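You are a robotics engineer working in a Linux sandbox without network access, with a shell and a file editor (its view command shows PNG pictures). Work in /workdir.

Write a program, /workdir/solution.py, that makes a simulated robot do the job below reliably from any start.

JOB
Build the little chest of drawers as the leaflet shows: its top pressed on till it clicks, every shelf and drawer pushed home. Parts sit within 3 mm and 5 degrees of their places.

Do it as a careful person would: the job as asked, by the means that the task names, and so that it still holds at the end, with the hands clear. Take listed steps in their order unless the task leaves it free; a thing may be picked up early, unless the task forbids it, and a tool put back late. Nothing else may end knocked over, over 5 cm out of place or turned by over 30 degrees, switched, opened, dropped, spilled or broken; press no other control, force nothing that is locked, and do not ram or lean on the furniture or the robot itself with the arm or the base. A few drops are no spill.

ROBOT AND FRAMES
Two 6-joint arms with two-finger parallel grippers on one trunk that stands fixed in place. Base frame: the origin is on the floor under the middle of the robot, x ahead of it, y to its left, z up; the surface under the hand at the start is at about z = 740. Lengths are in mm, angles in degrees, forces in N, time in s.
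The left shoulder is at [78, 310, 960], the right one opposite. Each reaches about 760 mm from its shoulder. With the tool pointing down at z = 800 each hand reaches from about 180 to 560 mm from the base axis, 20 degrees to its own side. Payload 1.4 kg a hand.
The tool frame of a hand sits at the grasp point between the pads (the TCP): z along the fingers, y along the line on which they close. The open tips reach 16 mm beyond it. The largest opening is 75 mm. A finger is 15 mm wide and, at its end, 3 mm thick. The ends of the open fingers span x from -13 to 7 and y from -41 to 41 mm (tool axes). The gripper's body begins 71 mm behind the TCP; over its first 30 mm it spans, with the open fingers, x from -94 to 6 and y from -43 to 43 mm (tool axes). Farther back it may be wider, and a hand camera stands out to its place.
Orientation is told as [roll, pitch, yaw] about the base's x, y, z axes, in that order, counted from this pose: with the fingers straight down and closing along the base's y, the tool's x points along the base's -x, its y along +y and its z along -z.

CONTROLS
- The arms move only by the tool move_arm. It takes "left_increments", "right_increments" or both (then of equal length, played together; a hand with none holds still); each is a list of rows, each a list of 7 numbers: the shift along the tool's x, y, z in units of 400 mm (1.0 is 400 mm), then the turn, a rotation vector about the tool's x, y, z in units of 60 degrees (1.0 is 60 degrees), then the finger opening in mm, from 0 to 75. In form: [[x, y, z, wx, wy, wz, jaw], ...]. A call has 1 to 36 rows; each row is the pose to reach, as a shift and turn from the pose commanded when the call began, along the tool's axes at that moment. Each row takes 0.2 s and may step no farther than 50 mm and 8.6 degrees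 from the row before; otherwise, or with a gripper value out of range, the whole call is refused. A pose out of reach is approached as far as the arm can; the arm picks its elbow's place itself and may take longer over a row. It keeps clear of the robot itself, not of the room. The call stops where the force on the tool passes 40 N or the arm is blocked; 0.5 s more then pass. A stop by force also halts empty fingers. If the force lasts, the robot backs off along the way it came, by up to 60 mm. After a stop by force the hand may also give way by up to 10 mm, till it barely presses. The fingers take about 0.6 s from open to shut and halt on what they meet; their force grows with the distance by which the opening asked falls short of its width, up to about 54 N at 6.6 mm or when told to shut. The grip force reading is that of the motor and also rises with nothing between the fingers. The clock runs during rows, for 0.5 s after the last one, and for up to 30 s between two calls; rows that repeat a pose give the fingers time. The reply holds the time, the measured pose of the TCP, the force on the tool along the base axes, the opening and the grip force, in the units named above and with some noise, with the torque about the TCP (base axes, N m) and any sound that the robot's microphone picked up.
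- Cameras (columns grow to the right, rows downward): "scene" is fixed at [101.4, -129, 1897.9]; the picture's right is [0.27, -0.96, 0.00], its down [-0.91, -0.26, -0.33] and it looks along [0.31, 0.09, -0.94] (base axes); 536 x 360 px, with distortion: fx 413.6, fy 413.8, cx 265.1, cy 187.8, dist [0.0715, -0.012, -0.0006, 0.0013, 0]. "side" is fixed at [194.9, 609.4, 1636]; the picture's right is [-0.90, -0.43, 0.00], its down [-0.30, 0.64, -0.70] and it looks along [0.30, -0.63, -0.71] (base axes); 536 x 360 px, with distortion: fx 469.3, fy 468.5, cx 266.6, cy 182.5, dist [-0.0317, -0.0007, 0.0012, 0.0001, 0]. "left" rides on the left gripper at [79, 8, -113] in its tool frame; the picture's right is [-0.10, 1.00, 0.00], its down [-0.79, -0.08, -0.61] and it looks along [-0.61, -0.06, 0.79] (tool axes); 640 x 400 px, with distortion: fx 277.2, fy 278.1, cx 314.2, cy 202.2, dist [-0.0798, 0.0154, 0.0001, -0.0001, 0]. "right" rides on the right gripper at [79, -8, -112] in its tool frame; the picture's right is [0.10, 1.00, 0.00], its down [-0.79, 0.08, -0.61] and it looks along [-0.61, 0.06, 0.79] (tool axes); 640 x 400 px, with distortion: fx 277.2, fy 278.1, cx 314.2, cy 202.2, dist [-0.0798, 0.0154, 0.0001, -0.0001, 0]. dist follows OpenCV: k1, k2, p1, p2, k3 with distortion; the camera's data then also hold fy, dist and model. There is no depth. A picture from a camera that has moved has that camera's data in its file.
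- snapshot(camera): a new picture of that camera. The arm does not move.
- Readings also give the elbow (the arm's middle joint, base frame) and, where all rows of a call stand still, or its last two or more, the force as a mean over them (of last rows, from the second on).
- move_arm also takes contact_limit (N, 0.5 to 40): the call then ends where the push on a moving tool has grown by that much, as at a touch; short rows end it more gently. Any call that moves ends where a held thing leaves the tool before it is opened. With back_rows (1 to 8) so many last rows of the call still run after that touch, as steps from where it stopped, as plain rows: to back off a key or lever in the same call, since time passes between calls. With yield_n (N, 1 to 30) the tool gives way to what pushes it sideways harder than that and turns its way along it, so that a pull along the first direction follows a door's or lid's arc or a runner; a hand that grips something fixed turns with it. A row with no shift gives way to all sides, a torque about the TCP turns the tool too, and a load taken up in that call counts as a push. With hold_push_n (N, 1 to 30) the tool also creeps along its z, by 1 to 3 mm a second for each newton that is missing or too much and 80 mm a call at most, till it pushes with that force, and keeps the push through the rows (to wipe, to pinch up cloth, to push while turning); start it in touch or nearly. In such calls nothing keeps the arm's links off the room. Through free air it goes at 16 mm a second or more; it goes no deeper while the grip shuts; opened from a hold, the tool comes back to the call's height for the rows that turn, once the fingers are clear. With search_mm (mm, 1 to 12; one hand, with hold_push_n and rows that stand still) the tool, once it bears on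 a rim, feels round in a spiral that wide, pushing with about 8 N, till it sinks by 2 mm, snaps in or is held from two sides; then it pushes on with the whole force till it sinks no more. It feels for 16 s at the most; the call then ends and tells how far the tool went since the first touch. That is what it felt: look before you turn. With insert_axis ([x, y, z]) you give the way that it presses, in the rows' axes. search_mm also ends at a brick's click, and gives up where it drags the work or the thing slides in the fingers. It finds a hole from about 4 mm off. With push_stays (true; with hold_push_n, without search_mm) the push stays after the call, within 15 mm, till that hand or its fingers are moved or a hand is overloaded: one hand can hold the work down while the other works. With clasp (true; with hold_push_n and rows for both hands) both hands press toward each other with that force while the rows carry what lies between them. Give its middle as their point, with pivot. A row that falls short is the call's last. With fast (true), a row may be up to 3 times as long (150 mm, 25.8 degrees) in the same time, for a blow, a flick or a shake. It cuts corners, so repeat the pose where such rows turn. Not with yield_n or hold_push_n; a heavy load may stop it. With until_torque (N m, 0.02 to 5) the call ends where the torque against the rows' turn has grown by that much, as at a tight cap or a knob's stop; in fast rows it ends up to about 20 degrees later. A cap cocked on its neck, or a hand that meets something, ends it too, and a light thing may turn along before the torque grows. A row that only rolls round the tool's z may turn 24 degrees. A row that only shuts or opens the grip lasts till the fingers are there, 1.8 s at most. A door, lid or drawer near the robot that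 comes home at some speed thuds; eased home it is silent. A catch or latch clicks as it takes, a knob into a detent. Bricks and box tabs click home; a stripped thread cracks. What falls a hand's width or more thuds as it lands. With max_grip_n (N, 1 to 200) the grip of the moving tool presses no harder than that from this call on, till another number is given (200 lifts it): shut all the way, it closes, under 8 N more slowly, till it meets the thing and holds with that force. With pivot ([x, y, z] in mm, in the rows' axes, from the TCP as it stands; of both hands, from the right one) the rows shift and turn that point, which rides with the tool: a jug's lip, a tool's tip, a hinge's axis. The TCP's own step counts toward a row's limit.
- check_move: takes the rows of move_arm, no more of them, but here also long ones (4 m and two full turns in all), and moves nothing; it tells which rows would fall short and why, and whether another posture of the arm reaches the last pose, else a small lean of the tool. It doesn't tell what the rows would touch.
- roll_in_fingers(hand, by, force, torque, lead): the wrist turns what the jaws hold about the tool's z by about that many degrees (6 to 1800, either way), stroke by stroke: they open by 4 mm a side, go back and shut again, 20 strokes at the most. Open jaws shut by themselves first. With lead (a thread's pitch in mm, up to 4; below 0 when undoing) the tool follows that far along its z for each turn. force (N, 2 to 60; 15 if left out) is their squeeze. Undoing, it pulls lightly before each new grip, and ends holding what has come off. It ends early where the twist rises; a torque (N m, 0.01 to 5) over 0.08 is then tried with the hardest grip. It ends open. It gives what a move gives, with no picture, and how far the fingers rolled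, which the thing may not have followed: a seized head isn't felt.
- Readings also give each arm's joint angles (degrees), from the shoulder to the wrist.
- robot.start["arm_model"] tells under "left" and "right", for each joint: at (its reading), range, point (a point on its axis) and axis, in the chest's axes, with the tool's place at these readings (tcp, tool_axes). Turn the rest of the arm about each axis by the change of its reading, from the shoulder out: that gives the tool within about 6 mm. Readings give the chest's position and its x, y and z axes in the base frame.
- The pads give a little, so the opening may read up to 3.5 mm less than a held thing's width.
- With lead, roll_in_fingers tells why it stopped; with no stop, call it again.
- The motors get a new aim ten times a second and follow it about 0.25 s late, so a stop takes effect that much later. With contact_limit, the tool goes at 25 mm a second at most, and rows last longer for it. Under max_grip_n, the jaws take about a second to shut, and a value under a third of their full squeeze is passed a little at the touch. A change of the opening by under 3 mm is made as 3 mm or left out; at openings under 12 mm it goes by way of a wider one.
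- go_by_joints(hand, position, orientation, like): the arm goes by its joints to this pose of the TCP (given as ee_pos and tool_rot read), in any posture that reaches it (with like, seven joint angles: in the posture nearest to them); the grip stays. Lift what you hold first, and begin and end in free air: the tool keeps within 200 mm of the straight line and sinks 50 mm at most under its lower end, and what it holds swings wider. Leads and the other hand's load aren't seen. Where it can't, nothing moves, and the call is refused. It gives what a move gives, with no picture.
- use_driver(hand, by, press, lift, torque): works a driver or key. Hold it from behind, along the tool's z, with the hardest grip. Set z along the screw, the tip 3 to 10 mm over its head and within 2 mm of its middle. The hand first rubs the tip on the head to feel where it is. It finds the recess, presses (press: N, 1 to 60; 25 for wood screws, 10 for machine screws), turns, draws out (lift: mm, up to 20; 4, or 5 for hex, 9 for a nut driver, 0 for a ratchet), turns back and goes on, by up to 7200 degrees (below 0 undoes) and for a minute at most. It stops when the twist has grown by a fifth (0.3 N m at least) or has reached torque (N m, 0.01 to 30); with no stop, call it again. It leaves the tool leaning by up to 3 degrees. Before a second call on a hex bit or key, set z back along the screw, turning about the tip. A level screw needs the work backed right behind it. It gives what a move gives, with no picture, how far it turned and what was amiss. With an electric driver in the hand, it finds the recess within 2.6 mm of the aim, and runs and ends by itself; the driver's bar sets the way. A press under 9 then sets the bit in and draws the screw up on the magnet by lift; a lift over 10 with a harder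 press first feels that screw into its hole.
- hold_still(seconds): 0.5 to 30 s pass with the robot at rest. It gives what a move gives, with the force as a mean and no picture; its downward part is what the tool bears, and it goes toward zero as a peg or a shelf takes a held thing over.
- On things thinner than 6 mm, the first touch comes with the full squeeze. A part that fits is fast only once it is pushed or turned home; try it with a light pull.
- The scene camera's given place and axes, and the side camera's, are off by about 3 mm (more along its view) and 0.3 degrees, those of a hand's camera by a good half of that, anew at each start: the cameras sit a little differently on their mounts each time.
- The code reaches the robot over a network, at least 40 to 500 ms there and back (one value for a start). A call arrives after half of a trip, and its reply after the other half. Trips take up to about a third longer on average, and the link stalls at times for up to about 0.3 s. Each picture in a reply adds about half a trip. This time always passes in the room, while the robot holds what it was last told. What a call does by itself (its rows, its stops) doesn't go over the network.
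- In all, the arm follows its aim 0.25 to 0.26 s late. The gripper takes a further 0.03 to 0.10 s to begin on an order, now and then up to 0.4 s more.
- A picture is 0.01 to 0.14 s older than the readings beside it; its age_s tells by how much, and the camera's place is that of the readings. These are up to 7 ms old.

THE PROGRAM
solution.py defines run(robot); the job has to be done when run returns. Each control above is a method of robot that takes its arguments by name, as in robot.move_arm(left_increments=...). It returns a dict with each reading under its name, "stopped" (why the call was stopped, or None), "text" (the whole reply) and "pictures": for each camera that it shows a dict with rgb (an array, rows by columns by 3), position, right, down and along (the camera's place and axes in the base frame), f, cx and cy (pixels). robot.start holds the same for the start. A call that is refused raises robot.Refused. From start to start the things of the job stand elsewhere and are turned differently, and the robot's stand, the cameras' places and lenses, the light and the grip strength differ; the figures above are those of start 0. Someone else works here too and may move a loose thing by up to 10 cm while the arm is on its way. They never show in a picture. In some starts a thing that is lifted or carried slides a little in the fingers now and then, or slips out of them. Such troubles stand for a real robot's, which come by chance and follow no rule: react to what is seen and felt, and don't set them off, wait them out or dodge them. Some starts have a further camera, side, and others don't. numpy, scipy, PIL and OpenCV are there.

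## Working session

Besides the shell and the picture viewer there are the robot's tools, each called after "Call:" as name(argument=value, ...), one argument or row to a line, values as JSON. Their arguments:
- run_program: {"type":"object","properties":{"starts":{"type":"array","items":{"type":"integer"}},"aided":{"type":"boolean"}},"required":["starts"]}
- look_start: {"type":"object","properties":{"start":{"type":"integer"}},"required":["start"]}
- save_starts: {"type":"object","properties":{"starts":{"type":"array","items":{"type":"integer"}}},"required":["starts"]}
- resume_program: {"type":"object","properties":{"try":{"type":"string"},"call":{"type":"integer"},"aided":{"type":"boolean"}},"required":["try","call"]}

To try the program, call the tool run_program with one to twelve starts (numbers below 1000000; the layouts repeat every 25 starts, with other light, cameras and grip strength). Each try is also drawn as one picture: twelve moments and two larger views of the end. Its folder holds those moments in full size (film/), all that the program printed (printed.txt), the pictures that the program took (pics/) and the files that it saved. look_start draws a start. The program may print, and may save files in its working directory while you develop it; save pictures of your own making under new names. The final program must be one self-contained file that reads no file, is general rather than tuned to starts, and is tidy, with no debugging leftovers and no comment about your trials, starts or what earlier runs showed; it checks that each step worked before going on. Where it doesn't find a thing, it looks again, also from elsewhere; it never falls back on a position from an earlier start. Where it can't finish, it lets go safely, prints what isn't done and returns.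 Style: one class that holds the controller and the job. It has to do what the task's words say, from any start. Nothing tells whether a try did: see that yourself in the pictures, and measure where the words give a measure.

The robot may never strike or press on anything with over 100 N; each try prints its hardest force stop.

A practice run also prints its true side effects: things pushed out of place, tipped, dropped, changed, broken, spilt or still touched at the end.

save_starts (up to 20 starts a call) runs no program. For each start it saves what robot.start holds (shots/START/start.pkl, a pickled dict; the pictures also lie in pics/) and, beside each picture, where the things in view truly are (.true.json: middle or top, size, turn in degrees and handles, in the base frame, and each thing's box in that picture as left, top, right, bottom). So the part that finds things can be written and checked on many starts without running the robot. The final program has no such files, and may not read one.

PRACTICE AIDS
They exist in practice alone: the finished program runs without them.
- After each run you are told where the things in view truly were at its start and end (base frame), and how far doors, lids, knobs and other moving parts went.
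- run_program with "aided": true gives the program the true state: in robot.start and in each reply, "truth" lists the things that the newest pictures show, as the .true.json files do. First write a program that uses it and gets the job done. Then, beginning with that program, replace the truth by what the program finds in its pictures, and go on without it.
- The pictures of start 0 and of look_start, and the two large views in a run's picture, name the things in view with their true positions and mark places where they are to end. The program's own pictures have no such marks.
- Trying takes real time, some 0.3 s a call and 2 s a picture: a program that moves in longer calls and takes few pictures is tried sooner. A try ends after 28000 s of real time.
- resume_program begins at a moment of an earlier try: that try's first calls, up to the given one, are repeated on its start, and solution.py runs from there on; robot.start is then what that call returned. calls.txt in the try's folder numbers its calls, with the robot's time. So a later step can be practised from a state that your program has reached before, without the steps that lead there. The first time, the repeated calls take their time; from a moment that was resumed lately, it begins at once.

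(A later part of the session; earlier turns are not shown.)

```bash
cd /workdir; cat s/d_seeing.py
```

```text
    # ------------------------------------------------------------ the filter

    def add_state(self, spread):
        first = len(self.covariance)
        self.covariance = np.pad(self.covariance, (0, len(spread)))
        self.covariance[first:, first:] = np.diag(np.square(spread))
        return slice(first, first + len(spread))

    def add_thing(self, kind, colour="wood"):
        thing = SimpleNamespace(kind=kind, colour=colour, shape=SHAPES[kind], parent=None, local=np.eye(4),
                                block=self.add_state(np.zeros(6)), known=False, firm=False, shown=0, support=0, knob=0)
        self.things.append(thing)
        return thing

    def place(self, node):
        """The pose of a thing, a tool or the fixed camera in the base frame."""
        if node is None:
            return np.eye(4)
        return self.tool(node) if hasattr(node, "hand") else self.place(node.parent) @ node.local

    def sensitivity(self, node):
        """How the filter's states move a thing or tool, as a twist in the base frame."""
        result = np.zeros((6, len(self.covariance)))
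        if hasattr(node, "hand"):
            _, points, axes = forward(node, node.joints + joint_errors(node, node.joints))
            turns = adjoint(base_error(node)) @ np.c_[np.cross(points, axes), axes].T
            result[:, node.block] = np.c_[adjoint(pose(place=node.lines[0, :3, 0]))[:, :5], turns,
                                          turns * gravity_torques(node, node.joints), turns * node.backlash, turns,
                                          np.zeros((6, 6))]
        elif node is not None:
            result[:, node.block] = adjoint(self.place(node))
            result += self.sensitivity(node.parent)
        return result

    def camera(self, name):
        """The true pose of a camera and its sensitivity."""
        if name == "scene":
            return self.place(self.scene), self.sensitivity(self.scene)
        arm = self.arms[HANDS.index(name)]
        frame, effect = self.tool(arm) @ arm.mount @ twisted(arm.errors[MOUNT]), self.sensitivity(arm)
        effect[:, arm.block][:, MOUNT] = adjoint(frame)
        return frame, effect

    def shift(self, change):
        for arm in self.arms:
            arm.errors = arm.errors + change[arm.block]
        for node in (self.scene, *self.things):
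            node.local = node.local @ twisted(change[node.block])

    def belief(self):
        return ([arm.errors.copy() for arm in self.arms], [node.local for node in (self.scene, *self.things)],
                self.covariance.copy())

    def restore(self, belief):
        for arm, errors in zip(self.arms, belief[0]):
            arm.errors = errors.copy()
        for node, local in zip((self.scene, *self.things), belief[1]):
            node.local = local
        self.covariance = belief[2].copy()

    def loosen(self, thing, shift, turn, axes=np.eye(4)):
        """Allows that a thing has moved by about so many mm and degrees, along axes given in its own frame."""
        spread = adjoint(axes) * np.r_[np.ones(3) * shift, np.ones(3) * turn * DEG]
        self.covariance[thing.block, thing.block] += spread @ spread.T

    def let_move(self, thing, shift, turn):
        """A held thing may slide in the plane of the pads, any other one on its support."""
        if hasattr(thing.parent, "hand"):
            self.loosen(thing, shift * np.array([1, .1, 1]), turn * np.array([.2, 1, .2]), inv(thing.local))
        else:
            self.loosen(thing, shift * np.array([1, 1, .05]), turn * np.array([.05, .05, 1]),
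                        pose(self.place(thing)[:3, :3].T))

    def put(self, thing, parent, local, shift, turn):
        thing.parent, thing.local, thing.known = parent, local, True
        self.covariance[thing.block] = self.covariance[:, thing.block] = 0
        self.loosen(thing, shift, turn)

    def doubt(self, frame, effect):
        """The spread in mm of points around a frame."""
        local = adjoint(inv(frame)) @ effect * np.array([1, 1, 1, 60, 60, 60])[:, None]
        return np.sqrt(np.trace(local @ self.covariance @ local.T))

    # ------------------------------------------------------------ seeing

    def tracked(self):
        return [thing for thing in self.things if thing.known and getattr(thing.parent, "known", True)]

    def solids(self, without=None):
        """Shape, pose and margin of all that can hide something."""
        found = [(thing.shape, self.place(thing), -.03) for thing in self.tracked() if thing is not without]
        for arm in self.arms:
            tool = self.tool(arm)
            found += [(HAND_BODY, tool, 2), *[(FINGER, tool @ frame, 1.5) for frame in finger_frames(arm.gap)]]
        return found

    def unhidden(self, eye, points, solids):
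        rays, clear = points.reshape(-1, 3) - eye, np.ones(points[..., 0].size, bool)
        ends = 1 - .3 / np.linalg.norm(rays, axis=1)
        for shape, frame, margin in solids:
            clear[clear] = first_hit(shape, apply(inv(frame), eye), rays[clear] @ frame[:3, :3], margin) > ends[clear]
        return clear.reshape(points.shape[:-1])

    def stretches(self, view, group):
        """Short visible stretches of the things' edges, and how the states move them across the picture."""
        camera, camera_effect = self.camera(view.name)
        edges = np.vstack([apply(inv(camera) @ self.place(thing), thing.shape.edges) for thing in group])
        owners = np.repeat(np.arange(len(group)), [len(thing.shape.edges) for thing in group])
        length = np.minimum(np.linalg.norm(np.diff(pixels(view, edges), axis=1)[:, 0], axis=1) / 9, 50)
        counts = np.where(length > .4, np.maximum(length.round(), 1), 0).astype(int)
        edge = np.repeat(np.arange(len(edges)), counts)
        rank = np.arange(len(edge)) - np.repeat(np.cumsum(counts) - counts, counts)
        share = (rank[:, None] + (.12, .88)) / counts[edge, None]
        depth = np.maximum(edges[edge, :, 2], 40)
        share = (share * depth[:, :1] / (share * depth[:, :1] + (1 - share) * depth[:, 1:]))[..., None]
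        ends = edges[edge, :1] * (1 - share) + edges[edge, 1:] * share
        seen = in_picture(view, ends).all(1)
        seen[seen] = self.unhidden(camera[:3, 3], apply(camera, ends[seen]), self.solids()).all(1)
        edge, ends = edge[seen], ends[seen]
        uv, middle = pixels(view, ends), ends.mean(1)
        normal = unit(uv[:, 1] - uv[:, 0]) @ [[0, 1], [-1, 0]]
        nudged = pixels(view, middle[:, None] + .05 * camera[:3, :3]) - pixels(view, middle)[:, None]
        slope = (nudged * normal[:, None]).sum(2) / .05
        rows = np.c_[slope, np.cross(apply(camera, middle), slope)]
        effect = np.zeros((len(edge), len(self.covariance)))
        variance = (.35 ** 2 + .2 ** 2 * (slope ** 2).sum(1)) * np.maximum(np.bincount(edge)[edge] / 3, 1)
        for number, thing in enumerate(group):
            mine = owners[edge] == number
            effect[mine] = rows[mine] @ (self.sensitivity(thing) - camera_effect)
            if getattr(thing.parent, "hand", None) == view.name:
                variance[mine] *= 3  # the same view again and again
        return SimpleNamespace(uv=uv, owner=owners[edge], effect=effect, variance=variance)

    def update(self, view, group):
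        """Fits a group of things to a picture. Gives the share of edges that fit, or None if too few show."""
        factor = root(self.covariance)
        total, spread = np.zeros(len(factor)), 1.3
        seen = self.stretches(view, group)
        while len(seen.uv) >= 10:
            effect = seen.effect @ factor
            wander = spread * np.percentile(np.linalg.norm(effect, axis=1), 80)
            if wander < 1.2:
                break
            _, sizes, ways = np.linalg.svd(effect, full_matrices=False)
            ways = ways[:int(np.clip((spread * sizes > .5 * np.sqrt(len(effect))).sum(), 1, 7))]
            contrast = edge_profiles(view, seen.uv, int(min(3 * wander + 3, 50)))
            step = best_shift(contrast, effect @ ways.T, spread, np.clip(wander / 5, .5, 3), self.random) @ ways
            self.shift(factor @ step)
            total, spread = total + step, spread * .3
            seen = self.stretches(view, group)
        for reach in (3, 2):
            if reach == 2:
                seen = self.stretches(view, group)
            if len(seen.uv) < 10:
                return None
            effect, step = seen.effect @ factor, np.zeros(len(factor))
            offsets, trust = nearest_peaks(edge_profiles(view, seen.uv, reach), reach)
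            for scale in (.5, .35, .3, .3):
                weights = trust / (1 + ((offsets - effect @ step) / (scale * reach)) ** 2) ** 2 / seen.variance
                information = np.eye(len(factor)) + effect.T @ (effect * weights[:, None])
                step = np.linalg.solve(information, effect.T @ (weights * offsets) - total)
            self.shift(factor @ step)
            total = total + step
        self.covariance = factor @ np.linalg.solve(information, factor.T)
        fits = trust * np.exp(-(offsets - effect @ step) ** 2)
        for number, thing in enumerate(group):
            mine = seen.owner == number
            thing.shown, thing.support = mine.sum(), fits[mine].sum() / max(mine.sum(), 1)
        return fits.mean()

    def fit(self, view, group, enough=.35, tries=2):
        """Keeps the best of a few updates if enough edges bear it out."""
        before, results = self.belief(), []
        for _ in range(tries):
            support = self.update(view, group)
            if support is not None:
                results.append((support, self.belief(), [(thing.shown, thing.support) for thing in group]))
            self.restore(before)
            if support is None or support > enough + .2:
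                break
        support, after, marks = max(results, key=lambda result: result[0], default=(0, before, [(0, 0)] * len(group)))
        for thing, mark in zip(group, marks):
            thing.shown, thing.support = mark
        if support > enough:
            self.restore(after)
        return support > enough

    def snapshot(self, name):
        view = make_view(name, self.robot.snapshot(camera=name)["pictures"][name])
        if name in HANDS:
            arm = self.arms[HANDS.index(name)]
            self.sense(arm, view.given @ inv(arm.mount))
        return view

    def family(self, thing):
        return [thing] + [other for other in self.things if other.parent is thing and other.known]

    def look(self, arm):
        """Takes a picture and fits first the things that are known best, then the others one by one."""
        view, known = self.snapshot(arm.hand), self.tracked()
        for thing in self.things:
            thing.shown = thing.support = 0
        limit = max(1.5, self.doubt(*self.camera(arm.hand)))
        for thing in known:
            if hasattr(thing.parent, "hand"):
                self.let_move(thing, .2, .25)
            elif thing is not self.board:
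                self.loosen(thing, .04, .03)
            thing.firm = self.doubt(self.place(thing), self.sensitivity(thing) - self.sensitivity(thing.parent)) < limit
        firm = [thing for thing in known if thing.firm and getattr(thing.parent, "firm", True)]
        view.trusted = self.fit(view, firm, tries=2 + 2 * (limit > 8)) or limit < 4
        if view.trusted:
            for thing in known:
                if not thing.firm:
                    self.fit(view, [thing] + [child for child in self.family(thing) if child.firm and child is not thing])
            for thing in known:
                if thing is not self.board and not hasattr(thing.parent, "kind"):
                    self.check(view, thing)
                if thing.kind == "drawer" and thing.known and not thing.parent and thing.shown > 25:
                    self.find_knob(view, thing)
        return view

    def colours(self, view, thing, points):
        """The colours at the visible ones of these points of a thing."""
        camera = self.camera(view.name)[0]
        points = apply(self.place(thing), points)
        local = apply(inv(camera), points)
        seen = in_picture(view, local) & self.unhidden(camera[:3, 3], points, self.solids())
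        return sample(view.rgb, pixels(view, local[None]))[0, seen]

    def agreement(self, thing):
        """How many stretches of edge the last fit showed of a thing and its parts, and the share that fitted."""
        shown = sum(member.shown for member in self.family(thing))
        return shown, sum(member.shown * member.support for member in self.family(thing)) / max(shown, 1)

    def check(self, view, thing):
        """Follows a thing that fits badly: near its old place first, then all over the board."""
        shown, support = self.agreement(thing)
        if shown > 20 and support < .5:
            for scale in (1, 3):
                before = self.belief()
                self.let_move(thing, 3 * scale, 2.5 * scale)
                if self.fit(view, self.family(thing), max(support + .15, .42), 3):
                    return
                self.restore(before)
            if support < .25 and not thing.parent:
                thing.known = False
                self.search(view, thing)

    def find_knob(self, view, drawer):
        """Weighs at which end of a drawer the knob's outline shows, and turns the drawer's frame to suit."""
        camera, frame = self.camera(view.name)[0], self.place(drawer)
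        solids = self.solids(drawer) + [(DRAWER_BOX, frame, 0)]
        for sign in (1, -1):
            points = apply(frame, KNOB * (sign, 1, 1))
            local = apply(inv(camera), points)
            if in_picture(view, local).all():
                uv = pixels(view, local)
                hull = ConvexHull(uv).vertices
                ring = np.c_[hull, np.roll(hull, -1)]
                ring = ring[self.unhidden(camera[:3, 3], points[ring], solids).all(1)]
                if len(ring) >= 7:
                    drawer.knob += sign * outline_evidence(view, uv[ring], np.ptp(uv, axis=0).max())
        if drawer.knob < 0:
            self.put(drawer, drawer.parent, drawer.local @ at(yaw=180), (1, 1, .5), 1)
        drawer.knob = min(abs(drawer.knob), 3)

    def candidates(self, view, kind, colour, centre, span, level, yaws, step=2.):
        """Likely poses of a part that stands on this level, found in a plan view of its upper face."""
        camera = self.camera(view.name)[0]
        xs, ys = (np.arange(c - s, c + s, step) for c, s in zip(centre, span))
        grid = np.stack(np.meshgrid(xs, ys, [level + FACE_HEIGHT[kind]], indexing="ij"), -1)[:, :, 0]
        local = apply(inv(camera), grid)
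        solids = [] if kind == "board" else self.solids()
        clear = self.unhidden(camera[:3, 3], grid[::3, ::3] - (0, 0, 1), solids).repeat(3, 0).repeat(3, 1)
        valid = in_picture(view, local) & clear[:len(xs), :len(ys)]
        uv = pixels(view, local)
        plan = cv2.GaussianBlur(sample(view.channels, uv), None, .8)
        dx, dy = np.gradient(plan, axis=(0, 1)) / (cv2.blur(plan[..., 0], (9, 9))[..., None] + .15)
        tensor = np.dstack([(dx * dx - dy * dy).sum(2), 2 * (dx * dy).sum(2)])
        tensor = cv2.GaussianBlur(tensor / (np.linalg.norm(tensor, axis=2, keepdims=True) + .06 ** 2), None, .8)
        maps = (np.dstack([tensor, colour_match(sample(view.rgb, uv), colour)]) * valid[..., None]).astype(np.float32)
        scores = []
        for yaw in yaws:
            template, (high, wide) = face_template(kind, yaw, step)
            padded = np.pad(maps, ((high, high), (wide, wide), (0, 0)))
            scores.append(cv2.matchTemplate(padded, template, cv2.TM_CCORR))
        scores, found = np.array(scores), []
        for _ in range(5):
            k, i, j = np.unravel_index(scores.argmax(), scores.shape)
            found.append((scores[k, i, j], at(xs[i], ys[j], level, yaws[k])))
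            scores[:, max(i - 5, 0):i + 6, max(j - 5, 0):j + 6] = -1
        return found

    def guesses(self, view, thing):
        """Poses that a lost thing may have now."""
        if thing is self.plinth and len(self.family(thing)) > 1:
            shifts = sorted(product(range(-100, 101, 25), repeat=2), key=np.linalg.norm)[:57]
            guesses = [(thing.local @ at(*shift), 9) for shift in shifts]
            marked = self.top if self.top.parent is thing else thing
            seat = np.eye(4) if marked is thing else marked.local
            found = self.candidates(view, marked.kind, marked.colour, thing.local[:2, 3], (200, 200),
                                    BOARD_TOP + seat[2, 3], heading(thing.local) + np.arange(-88, 90, 4))
            return [(frame @ inv(seat), 3) for _, frame in found] + guesses
        if thing.kind not in FACE_HEIGHT:
            return []
        found = self.candidates(view, thing.kind, thing.colour, self.board.local[:2, 3], (260, 540),
                                BOARD_TOP + RAIL_HEIGHT * (thing.kind == "shelf"), np.arange(-90, 90, 4))
        return [(frame, 2.5) for score, frame in found if score > .5 and not self.overlaps(thing, frame)]

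    def search(self, view, thing):
        """Looks for a lost thing anywhere around the board."""
        before, results = self.belief(), []
        for frame, spread in self.guesses(view, thing):
            self.put(thing, None, frame, .3, .2)
            self.let_move(thing, spread, min(spread, 6))
            if self.fit(view, self.family(thing), .42) and self.handle_agrees(view, thing):
                shown, support = self.agreement(thing)
                if shown > 15 * min(len(self.family(thing)), 4):
                    results.append((support, self.belief()))
            thing.known = False
            self.restore(before)
        if results:
            self.restore(max(results, key=lambda result: result[0])[1])
            thing.known, thing.knob = True, 0
            self.loosen(thing, 1, 1)
            self.let_move(thing, 2, 2)
            if thing.kind == "drawer":
                self.find_knob(view, thing)
        return thing.known

    def handle_agrees(self, view, thing):
        """The top and the plinth look alike but for the top's dark handle."""
        if thing.kind not in HANDLE_SPOTS or len(self.family(thing)) > 1:
            return True
        height = FACE_HEIGHT[thing.kind]
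        handle = self.colours(view, thing, HANDLE_SPOTS[thing.kind])
        face = self.colours(view, thing, box(-55, 55, -45, 45, height, height))
        return min(len(handle), len(face)) > 3 and (handle[:, 1].mean() < .85 * face[:, 1].mean()) == (thing is self.top)

    def overlaps(self, thing, frame):
        points = apply(frame, self.random.uniform(thing.shape.low, thing.shape.high, (60, 3)))
        for other in self.things:
            if other.known and other is not thing and other is not self.board and other.parent is not thing:
                local = apply(inv(self.place(other)), points)
                if ((local > other.shape.low) & (local < other.shape.high)).all(1).mean() > .15:
                    return True
        return False

    def search_all(self, view):
        missed = set()
        for thing in self.things:
            if not thing.known and thing.kind in FACE_HEIGHT and (thing.kind, thing.colour) not in missed:
                if not self.search(view, thing):
                    missed.add((thing.kind, thing.colour))

    def find_board(self):
        """Finds the parts board and what lies on it in the fixed camera's picture."""
        view = self.snapshot("scene")
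        self.covariance[self.scene.block, self.scene.block] *= 1e-4
        before, results = self.belief(), []
        kit = [self.board, *self.uprights, self.back]
        for _, frame in self.candidates(view, "board", "brown", (450, -150), (400, 750), BOARD_TOP,
                                        np.arange(-15, 16, 1.5), 4.):
            self.restore(before)
            self.put(self.board, None, frame, (6, 6, 0), (0, 0, 1))
            for thing in kit[1:]:
                self.put(thing, self.board, RACK_SLOTS[thing.kind], 0, 0)
            self.fit(view, kit, 0)
            results.append((self.board.support, self.belief()))
        support, belief = max(results, key=lambda result: result[0])
        self.restore(belief)
        if support < .3:
            raise RuntimeError("the parts board was not found")
        self.put(self.board, None, self.board.local, 0, 0)
        self.loosen(self.scene, 1, .1)
        for thing in self.uprights:
            self.loosen(thing, .3, .3)
        self.loosen(self.back, (.5, 1.5, .5), (.5, 3, .5))
        self.search_all(view)
```

```bash
cd /workdir; cat s/e_paths.py s/f_hands.py
```

```text
    # ------------------------------------------------------------ free paths

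    def other(self, arm):
        return self.right if arm is self.left else self.left

    def moving_points(self, arm, jaw=None):
        """Points of the hand and of what it holds, in the tool's frame."""
        points = hand_points(arm.gap if jaw is None else jaw)
        if arm.load:
            points = np.vstack([points, apply(arm.load.local, SKINS[arm.load.kind])])
        return points

    def clearance(self, points, tools, ignore=()):
        """For each tool pose, how near its points come to the room and the parts that no hand holds (up to 40)."""
        world = np.einsum("nij,pj->npi", tools[:, :3, :3], points) + tools[:, None, :3, 3]
        nearest = np.minimum(world[..., 2] - (BOARD_TOP - 9), 40)
        skipped = [*ignore, self.left.load, self.right.load]
        solids = [(thing.shape, self.place(thing)) for thing in self.things
                  if thing.known and not any(thing is other for other in skipped)]
        for shape, frame in solids + [(SURROUNDINGS, self.board.local)] * self.board.known:
            local = apply(inv(frame), world)
            close = ((local > shape.low - 40) & (local < shape.high + 40)).all(-1)
            nearest[close] = np.minimum(nearest[close], outside(shape, local[close]))
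        return nearest.min(1)

    def arm_balls(self, arm, joints):
        """Centres of balls of about 45 mm radius that cover an arm from its elbow on, and its load."""
        tools, points, _ = forward(arm, joints)
        hand = np.array([[-44, 0, -160], [-65, 0, -100], [-15, 0, -100], [55, 0, -112], [-20, 0, -35], [-55, 0, -60.]])
        if arm.load:
            corners = apply(arm.load.local, box(*np.c_[arm.load.shape.low, arm.load.shape.high].ravel()))
            hand = np.vstack([hand, (corners + load_middle(arm)) / 2])
        hand = np.einsum("...ij,pj->...pi", tools[..., :3, :3], hand) + tools[..., None, :3, 3]
        links = [points[..., 2, :] * (1 - s) + points[..., 3, :] * s for s in (0, .25, .5, .75, 1)] + [points[..., 4, :]]
        return np.concatenate([np.stack(links, -2), hand], -2)

    def arm_gap(self, arm, joints):
        """For each row of joint angles, the gap to the other arm."""
        theirs = self.arm_balls(self.other(arm), self.other(arm).joints)
        return np.linalg.norm(self.arm_balls(arm, joints)[:, :, None] - theirs, axis=-1).min((1, 2)) - 90

    def raised(self, arm, tool, rise):
        """The pose lifted, and drawn toward the shoulder as far as it must be to stay in reach."""
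        inward = unit(arm.lines[0, :2, 0] - tool[:2, 3])
        options = [at(*way * inward, rise) @ tool @ at(pitch=-lean) for lean in (0, 15) for way in range(0, 200, 20)]
        return options[np.argmax(np.minimum(self.reach_margin(arm, options), 2))]

    def freedom(self, arm, joints, points):
        """For each row of joint angles, the tool's place and its room to all that it might hit."""
        tools = base_error(arm) @ forward(arm, joints + joint_errors(arm, joints[len(joints) // 2]))[0]
        robot = np.minimum(self.arm_gap(arm, joints), body_gap(arm, joints) + 15)
        return tools[:, :3, 3], np.minimum(self.clearance(points, tools), robot)

    def route(self, arm, goal, points):
        """The corners of a short free way through joint space, from a road map that is checked as needed."""
        lifted = [self.raised(arm, tool, rise) for tool in (self.tool(arm), goal) for rise in (30, 70, 120, 180, 250)]
        nodes = np.vstack([arm.joints, self.solve(arm, [goal])[0], self.solve(arm, lifted)[0]])
        detours = nodes[0] + self.random.random((150, 1)) * (nodes[1] - nodes[0])
        detours = np.clip(detours + self.random.normal((0, -20, 0, 0, 0, 0), 20, (150, 6)) * DEG, *arm.limits * .97)
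        places, free = self.freedom(arm, detours, points)
        nodes = np.vstack([nodes, detours[(free > 35) & (places[:, 2] < 1150) & (places[:, 0] > 170)][:40]])
        ends, end_rooms = map(np.concatenate, zip(*[self.freedom(arm, nodes[k:k + 1], points) for k in (0, 1)]))
        lengths = np.linalg.norm((nodes[:, None] - nodes) * (1, 1, 1, .6, .6, .4), axis=2) + .1
        rooms = np.full(lengths.shape, np.inf)
        for margin in (25, 14, 6):
            while True:
                before = dijkstra(lengths * (rooms >= margin), indices=0, return_predecessors=True)[1]
                chain = [1]
                while chain[0] > 0:
                    chain.insert(0, before[chain[0]])
                if chain[0] < 0:
                    break
                unchecked = [(a, b) for a, b in zip(chain, chain[1:]) if rooms[a, b] == np.inf]
                if not unchecked:
                    return nodes[chain]
                a, b = unchecked[0]
                places, free = self.freedom(arm, np.linspace(nodes[a], nodes[b], int(lengths[a, b] * 30) + 2), points)
                needed = (end_rooms - 3 + .08 * np.linalg.norm(places[:, None] - ends, axis=2)).min(1)
                rooms[a, b] = rooms[b, a] = np.where(free < needed, free, 40).min()
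        raise RuntimeError(f"the {arm.hand} arm finds no free way")

    def travel(self, arm, goal, jaw=None):
        """Goes by the joints to a pose, around whatever is in the way."""
        if self.reach_margin(arm, [goal])[0] < -5:
            raise RuntimeError(f"a pose is out of the {arm.hand} arm's reach")
        points = self.moving_points(arm, max(arm.gap, jaw or 0))
        corners, path = self.route(arm, goal, points), []
        for a, b in zip(corners, corners[1:]):
            path += [a + (b - a) * share for share in eased(int(np.abs(b - a).max() / (4.5 * DEG)) + 1)]
        arm.jaw, arm.haven = arm.jaw if jaw is None else float(jaw), None
        self.follow(arm, path + path[-1:])
        if apart(self.tool(arm), goal)[0] > 30:
            raise RuntimeError(f"something holds the {arm.hand} arm up")
        arm.haven = goal
        if not arm.in_step and self.clearance(points, self.tool(arm)[None])[0] > 35:
            self.get_in_step(arm)

    def park(self, arm):
        goal = tool_at(170, arm.side * 460, 1010, arm.side * 20, 5)
        if not arm.load and apart(self.tool(arm), goal)[0] > 40:
            self.travel(arm, goal)

    def survey(self):
        """Finds the parts, then shows them to each hand's camera from several sides to learn the arms' errors."""
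        for arm in self.arms:
            self.get_in_step(arm)
            self.park(arm)
        self.find_board()
        for arm in self.arms:
            trusted = 0
            for spot in TOURS[arm.hand]:
                goal = self.board.local @ tool_at(*spot)
                if self.reach_margin(arm, [goal])[0] > 3:
                    self.travel(arm, goal)
                    view = self.look(arm)
                    trusted += view.trusted
                    if view.trusted and trusted > 2:
                        self.search_all(view)
            self.park(arm)
            if trusted < 3:
                raise RuntimeError(f"the {arm.hand} hand's camera does not make out the parts")


    # ------------------------------------------------------------ taking and leaving

    def locate(self, thing):
        """Looks for a lost thing with the fixed camera, then with the hands' cameras from several sides."""
        free = [arm for arm in self.arms if not arm.load]
        if not thing.known:
            for arm in free:
                self.park(arm)
            view = self.snapshot("scene")
            self.fit(view, self.tracked())
            self.search_all(view)
        for arm in free[::-1]:
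            for spot in TOURS[arm.hand]:
                goal = self.board.local @ tool_at(*spot)
                if not thing.known and self.merit(arm, [goal], self.moving_points(arm), 40)[0] > 8:
                    self.park(self.other(arm))
                    self.travel(arm, goal)
                    self.search_all(self.look(arm))
        if not thing.known:
            raise RuntimeError(f"the {thing.kind} is not to be found")

    def merit(self, arm, tools, points, room=6, ignore=()):
        """Up to 15: how easily the arm reaches each pose while these points of the tool keep their room."""
        tools = np.array(tools)
        return np.minimum(np.minimum(self.reach_margin(arm, tools), 15),
                          15 * self.clearance(points, tools, ignore) / room)

    def grip_merits(self, arm, thing, choices, frame, targets=()):
        """How well each grip serves for taking a thing at a pose and for bringing it to its targets."""
        tools, merits = np.array([grip.tool for grip in choices]), np.full(len(choices), 15.)
        for opening in {grip.opening for grip in choices}:
            these = np.array([grip.opening == opening for grip in choices])
            for way in (0, 45):
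                merits[these] = np.minimum(merits[these], self.merit(arm, backed_off(thing, frame @ tools[these], way),
                                                                     hand_points(opening), 6, [thing, self.board]))
        for target in targets:
            merits = np.minimum(merits, self.reach_margin(arm, target @ tools))
        return merits

    def confirm(self, arm, thing):
        """Looks whether a thing is still where it was."""
        before = self.place(thing)
        self.look(arm)
        if not thing.known or max(apart(before, self.place(thing))) > 15:
            raise RuntimeError(f"the {thing.kind} is not where it was")

    def grasp(self, arm, thing, choices, targets=()):
        """Closes the fingers on a thing, with the first of the grips that serves well enough."""
        if arm.load is thing:
            return
        self.locate(thing)
        merits = self.grip_merits(arm, thing, choices, self.place(thing), targets)
        if merits.max() < 0:
            raise RuntimeError(f"the {arm.hand} hand cannot get at the {thing.kind}")
        grip = choices[np.minimum(merits, 8).argmax()]
        self.park(self.other(arm))
        self.travel(arm, backed_off(thing, self.place(thing) @ grip.tool, 60), grip.opening)
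        self.confirm(arm, thing)
        self.work_with(arm, np.zeros(3))
        self.settle(arm, backed_off(thing, self.place(thing) @ grip.tool, 32), 2.5, 1)
        self.confirm(arm, thing)
        self.settle(arm, self.place(thing) @ grip.tool, 1.8, 2)
        self.set_jaw(arm, 0, 6)
        if abs(arm.gap + 1 - grip.width) > 3.5 or arm.gap < 1.2:
            self.set_jaw(arm, grip.opening)
            self.let_move(thing, 3, 3)
            raise RuntimeError(f"the fingers missed the {thing.kind}")
        error = inv(grip.tool) @ inv(self.place(thing)) @ self.tool(arm)
        squared = twisted(np.r_[error[:3, 3], rotvec(error[:3, :3])] * (1, 0, 1, 0, 1, 0))
        self.put(thing, arm, inv(grip.tool @ squared), .8, .7)
        self.let_move(thing, 1, 1)
        arm.load, arm.opening = thing, grip.opening

    def carry(self, arm, *frames, **manner):
        """Moves the held thing in straight lines through these poses."""
        self.move(arm, *[frame @ inv(arm.load.local) for frame in frames], **manner)

    def release(self, arm, parent=None, opening=None):
        thing = arm.load
        arm.load, arm.lead = None, np.zeros(6)
        self.put(thing, parent, inv(self.place(parent)) @ self.place(thing), 1.5, 1.5)
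        self.follow(arm, [arm.joints] * 2, (0, 0))
        self.set_jaw(arm, opening or arm.opening)

    def set_down(self, arm, frame):
        thing = arm.load
        self.carry(arm, at(z=40) @ self.place(thing))
        self.travel(arm, at(z=25) @ frame @ inv(thing.local))
        self.look(arm)
        self.work_with(arm, np.zeros(3))
        self.settle(arm, at(z=6) @ frame @ inv(thing.local), 2.5, 2)
        self.carry(arm, at(z=-3) @ frame, step=5)
        self.release(arm)
        self.move(arm, at(z=50) @ self.tool(arm), step=20)
        self.look(arm)

    def free_stages(self, thing):
        """The free places for gripping a thing anew, and their worth: most where the left hand gets at its front."""
        stages = self.board.local @ np.array(STAGES.get(thing.kind, [])).reshape(-1, 4, 4)
        stages = stages[self.clearance(SKINS[thing.kind], stages, [thing, self.board]) > 8]
        return stages, [1 if self.grip_merits(self.left, thing, FRONT_GRIPS[thing.kind], stage).max() > 6 else .3
                        for stage in stages]

    def lay_aside(self, arm):
        """Sets the held thing down on the best stage in reach, or else on any free part of the board."""
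        thing = arm.load
        stages, worths = self.free_stages(thing)
        frames = np.concatenate([stages, self.board.local @ np.array(SPARE_PLACES) @ at(z=-thing.shape.low[2])])
        merits = np.minimum(self.merit(arm, at(z=15) @ frames @ inv(thing.local), hand_points(arm.opening), 6, [self.board]), 10)
        merits[self.clearance(SKINS[thing.kind], frames, [self.board]) < 8] = -1
        merits *= np.r_[worths, np.full(len(SPARE_PLACES), .1)]
        if merits.max() <= 0:
            raise RuntimeError(f"there is no room to lay the {thing.kind} down")
        self.park(self.other(arm))
        self.set_down(arm, frames[merits.argmax()])

    def restage(self, thing):
        """Moves a shelf or drawer to where the left hand gets at its front end, or at least to where it can be turned."""
        choices, plans = MOVING_GRIPS[thing.kind], []
        tools = np.array([grip.tool for grip in choices])
        taking = [self.grip_merits(arm, thing, choices, self.place(thing)) for arm in self.arms]
        for stage, worth in zip(*self.free_stages(thing)):
            for arm, merits in zip(self.arms, taking):
                merit = np.minimum(merits, self.reach_margin(arm, at(z=15) @ stage @ tools)).max()
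                plans.append((min(merit, 10) * worth, arm, stage))
        if not plans:
            raise RuntimeError(f"there is no room to lay the {thing.kind} down")
        _, arm, stage = max(plans, key=lambda plan: plan[0])
        self.grasp(arm, thing, choices, [at(z=15) @ stage])
        self.lay_aside(arm)

    # ------------------------------------------------------------ fitting

    def chest(self):
        if not self.plinth.known:
            raise RuntimeError("the chest is not where it was")
        return self.plinth.local

    def offset(self, thing, seat, point=(0, 0, 0)):
        """How far a point of a thing is from its place, along the axes of its seat in the chest."""
        return apply(inv(self.chest() @ seat) @ self.place(thing), point) - point

    def watch(self, arm, point, yaws):
        """Points a hand's camera at a point of the chest, from the first of these sides that suits."""
        views = np.array([self.chest() @ tool_at(*point, yaw, lean) @ at(*-(EYE + distance * GAZE))
                          for yaw in yaws for lean in (42, 32, 22) for distance in (290, 350)])
        merits = np.minimum(self.merit(arm, views, hand_points(75), 30), self.arm_gap(arm, self.solve(arm, views)[0]) / 3)
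        if merits.max() > 3:
            self.travel(arm, views[np.minimum(merits, 8).argmax()], 75)
            self.look(arm)

    def look_both(self, arm, thing):
        """Looks with both hands, and gives the share of a thing's edges that fit."""
        marks = []
        for looker in (arm, self.other(arm)):
            self.look(looker)
            marks.append((thing.shown, thing.shown * thing.support))
        shown, fitting = np.sum(marks, 0)
        return fitting / max(shown, 1)

    def feed(self, arm, seat, stops, sway=(0, 0, 0), force=(0, 0, 0)):
        """Leads the held thing, trembling and swaying, through stops: a pose in its seat's frame and the rows to it."""
        last, frames = stops[0][0], []
        for stop, rows in stops:
            frames += [between(last, stop, k / rows) for k in range(1, rows + 1)]
            last = stop
        waves = np.sin(np.outer(np.arange(len(frames)), 2 * np.pi / np.array([5, 7, 5]))) * sway
        frames = [at(*wave) @ frame for wave, frame in zip(waves, frames)] + frames[-1:] * 3
        path = self.joint_path(arm, self.chest() @ seat @ np.array(frames) @ inv(arm.load.local))
        self.follow(arm, path, np.r_[np.full(len(waves), 2.1), 1.4, .9, 0],
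                    np.outer(np.r_[np.linspace(0, 1, len(waves)), 1, .5, 0], force))
        self.let_move(arm.load, .7, 1)
        self.let_move(self.plinth, .7, .4)

    def align(self, arm, seat, tip, within):
        """Brings the tip of the held thing to its place at a seat, going by the cameras."""
        for attempt in range(5):
            self.settle(arm, self.chest() @ seat @ inv(arm.load.local), np.min(within), 2 if attempt else 1)
            self.look_both(arm, arm.load)
            if np.linalg.norm(self.offset(arm.load, seat, tip) / within) < 1:
                break

    def try_entry(self, arm, seat, plan, scatter):
        """Lines the held thing up, feeds it in and tells whether it went."""
        aim = seat @ at(*np.cross(plan.way, self.random.normal(0, scatter, 3)))
        self.align(arm, aim @ plan.stops[0][0], plan.tips[0], plan.within)
        self.feed(arm, aim, plan.stops, plan.sway)
        self.look_both(arm, arm.load)
        return (np.abs(self.offset(arm.load, seat @ plan.goal, plan.tips)) < plan.fits).all()

    def insert(self, arm, seat, plan, watched, yaws):
        """Brings the held thing into its seat while the other hand watches a point of the chest."""
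        thing = arm.load
        self.park(self.other(arm))
        self.travel(arm, self.chest() @ seat @ at(*-22 * plan.way) @ plan.stops[0][0] @ inv(thing.local))
        self.look(arm)
        self.watch(self.other(arm), watched, yaws)
        self.work_with(arm, apply(thing.local, plan.tips[0]), self.chest()[:3, :3] @ plan.way)
        for attempt in range(6):
            if self.try_entry(arm, seat, plan, min(.3 * attempt, 1)):
                return
            self.feed(arm, seat, [(plan.stops[-1][0], 1), (at(*plan.way * (plan.way @ plan.stops[0][0][:3, 3] - 3)), 8)])
        raise RuntimeError(f"the {thing.kind} does not go in")

    def verify(self, arm, thing, seat, tolerance):
        """Looks whether a part that was let go sits in its place."""
        self.loosen(thing, (0, 0, 2), 0)
        support = self.look_both(arm, thing)
        if support < .3:
            self.put(thing, None, self.place(thing), 3, 3)
            support = self.look_both(arm, thing)
        if support < .3 or (np.abs(self.offset(thing, seat, thing.shape.corners)) > tolerance).any():
            raise RuntimeError(f"the {thing.kind} does not sit in its place")
        self.put(thing, self.plinth, seat, .4, .3)

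    def press(self, arm, force):
        """Builds up a force where the hand stands, and eases it off again. The arm's guard may end this early."""
        shares = np.r_[np.linspace(0, 1, int(np.linalg.norm(force) / 3) + 3), 1, 1]
        try:
            self.follow(arm, [arm.joints] * len(shares), np.ones(len(shares)), np.outer(shares, force))
            self.follow(arm, [arm.joints] * len(shares), np.zeros(len(shares)), np.outer(shares[::-1], force))
        except RuntimeError:
            if not arm.load:
                raise

    def touched_depth(self, arm, thing, seat):
        """Where a shelf or drawer is if the fingertips touch its front, counted from its seat."""
        edge = apply(inv(self.chest() @ seat) @ self.tool(arm), FINGER_EDGE)
        return edge[(edge[:, 2] > 0) & (edge[:, 2] < thing.shape.high[2]), 0].max(initial=-200) + thing.shape.high[0]

    def push_home(self, thing, seat):
        """Pushes with the fingertips in short strokes: in one long stroke the part may jam and shove the chest."""
        arm, pusher, depth = self.left, PUSHERS[thing.kind], self.offset(thing, seat)[0]
        self.travel(arm, self.chest() @ seat @ at(depth - 28) @ pusher, 32)
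        self.work_with(arm, np.zeros(3), self.chest()[:3, 0])
        self.look(arm)
        depth, at_stop = self.offset(thing, seat)[0], 0
        for _ in range(20):
            self.settle(arm, self.chest() @ seat @ at(depth - 7) @ pusher, 2.5, 2)
            self.move(arm, self.chest() @ seat @ at(min(depth + 14, 6), 0, 1.5) @ pusher, step=4)
            self.put(thing, self.plinth, seat @ at(max(depth, self.touched_depth(arm, thing, seat))), (1.5, .6, .6), .5)
            self.let_move(self.plinth, 1, .5)
            self.look(self.right)
            depth = max(depth, self.touched_depth(arm, thing, seat))
            at_stop += depth > -2
            if depth > 0 or at_stop > 2:
                break
        self.put(thing, self.plinth, seat @ at(min(depth, 0)), (1, .5, .4), .3)
        self.move(arm, self.chest() @ seat @ at(min(depth, 0) - 45) @ pusher, step=20)
        self.look_both(arm, thing)
        if self.offset(thing, seat)[0] < -2:
            raise RuntimeError(f"the {thing.kind} is not home")
```

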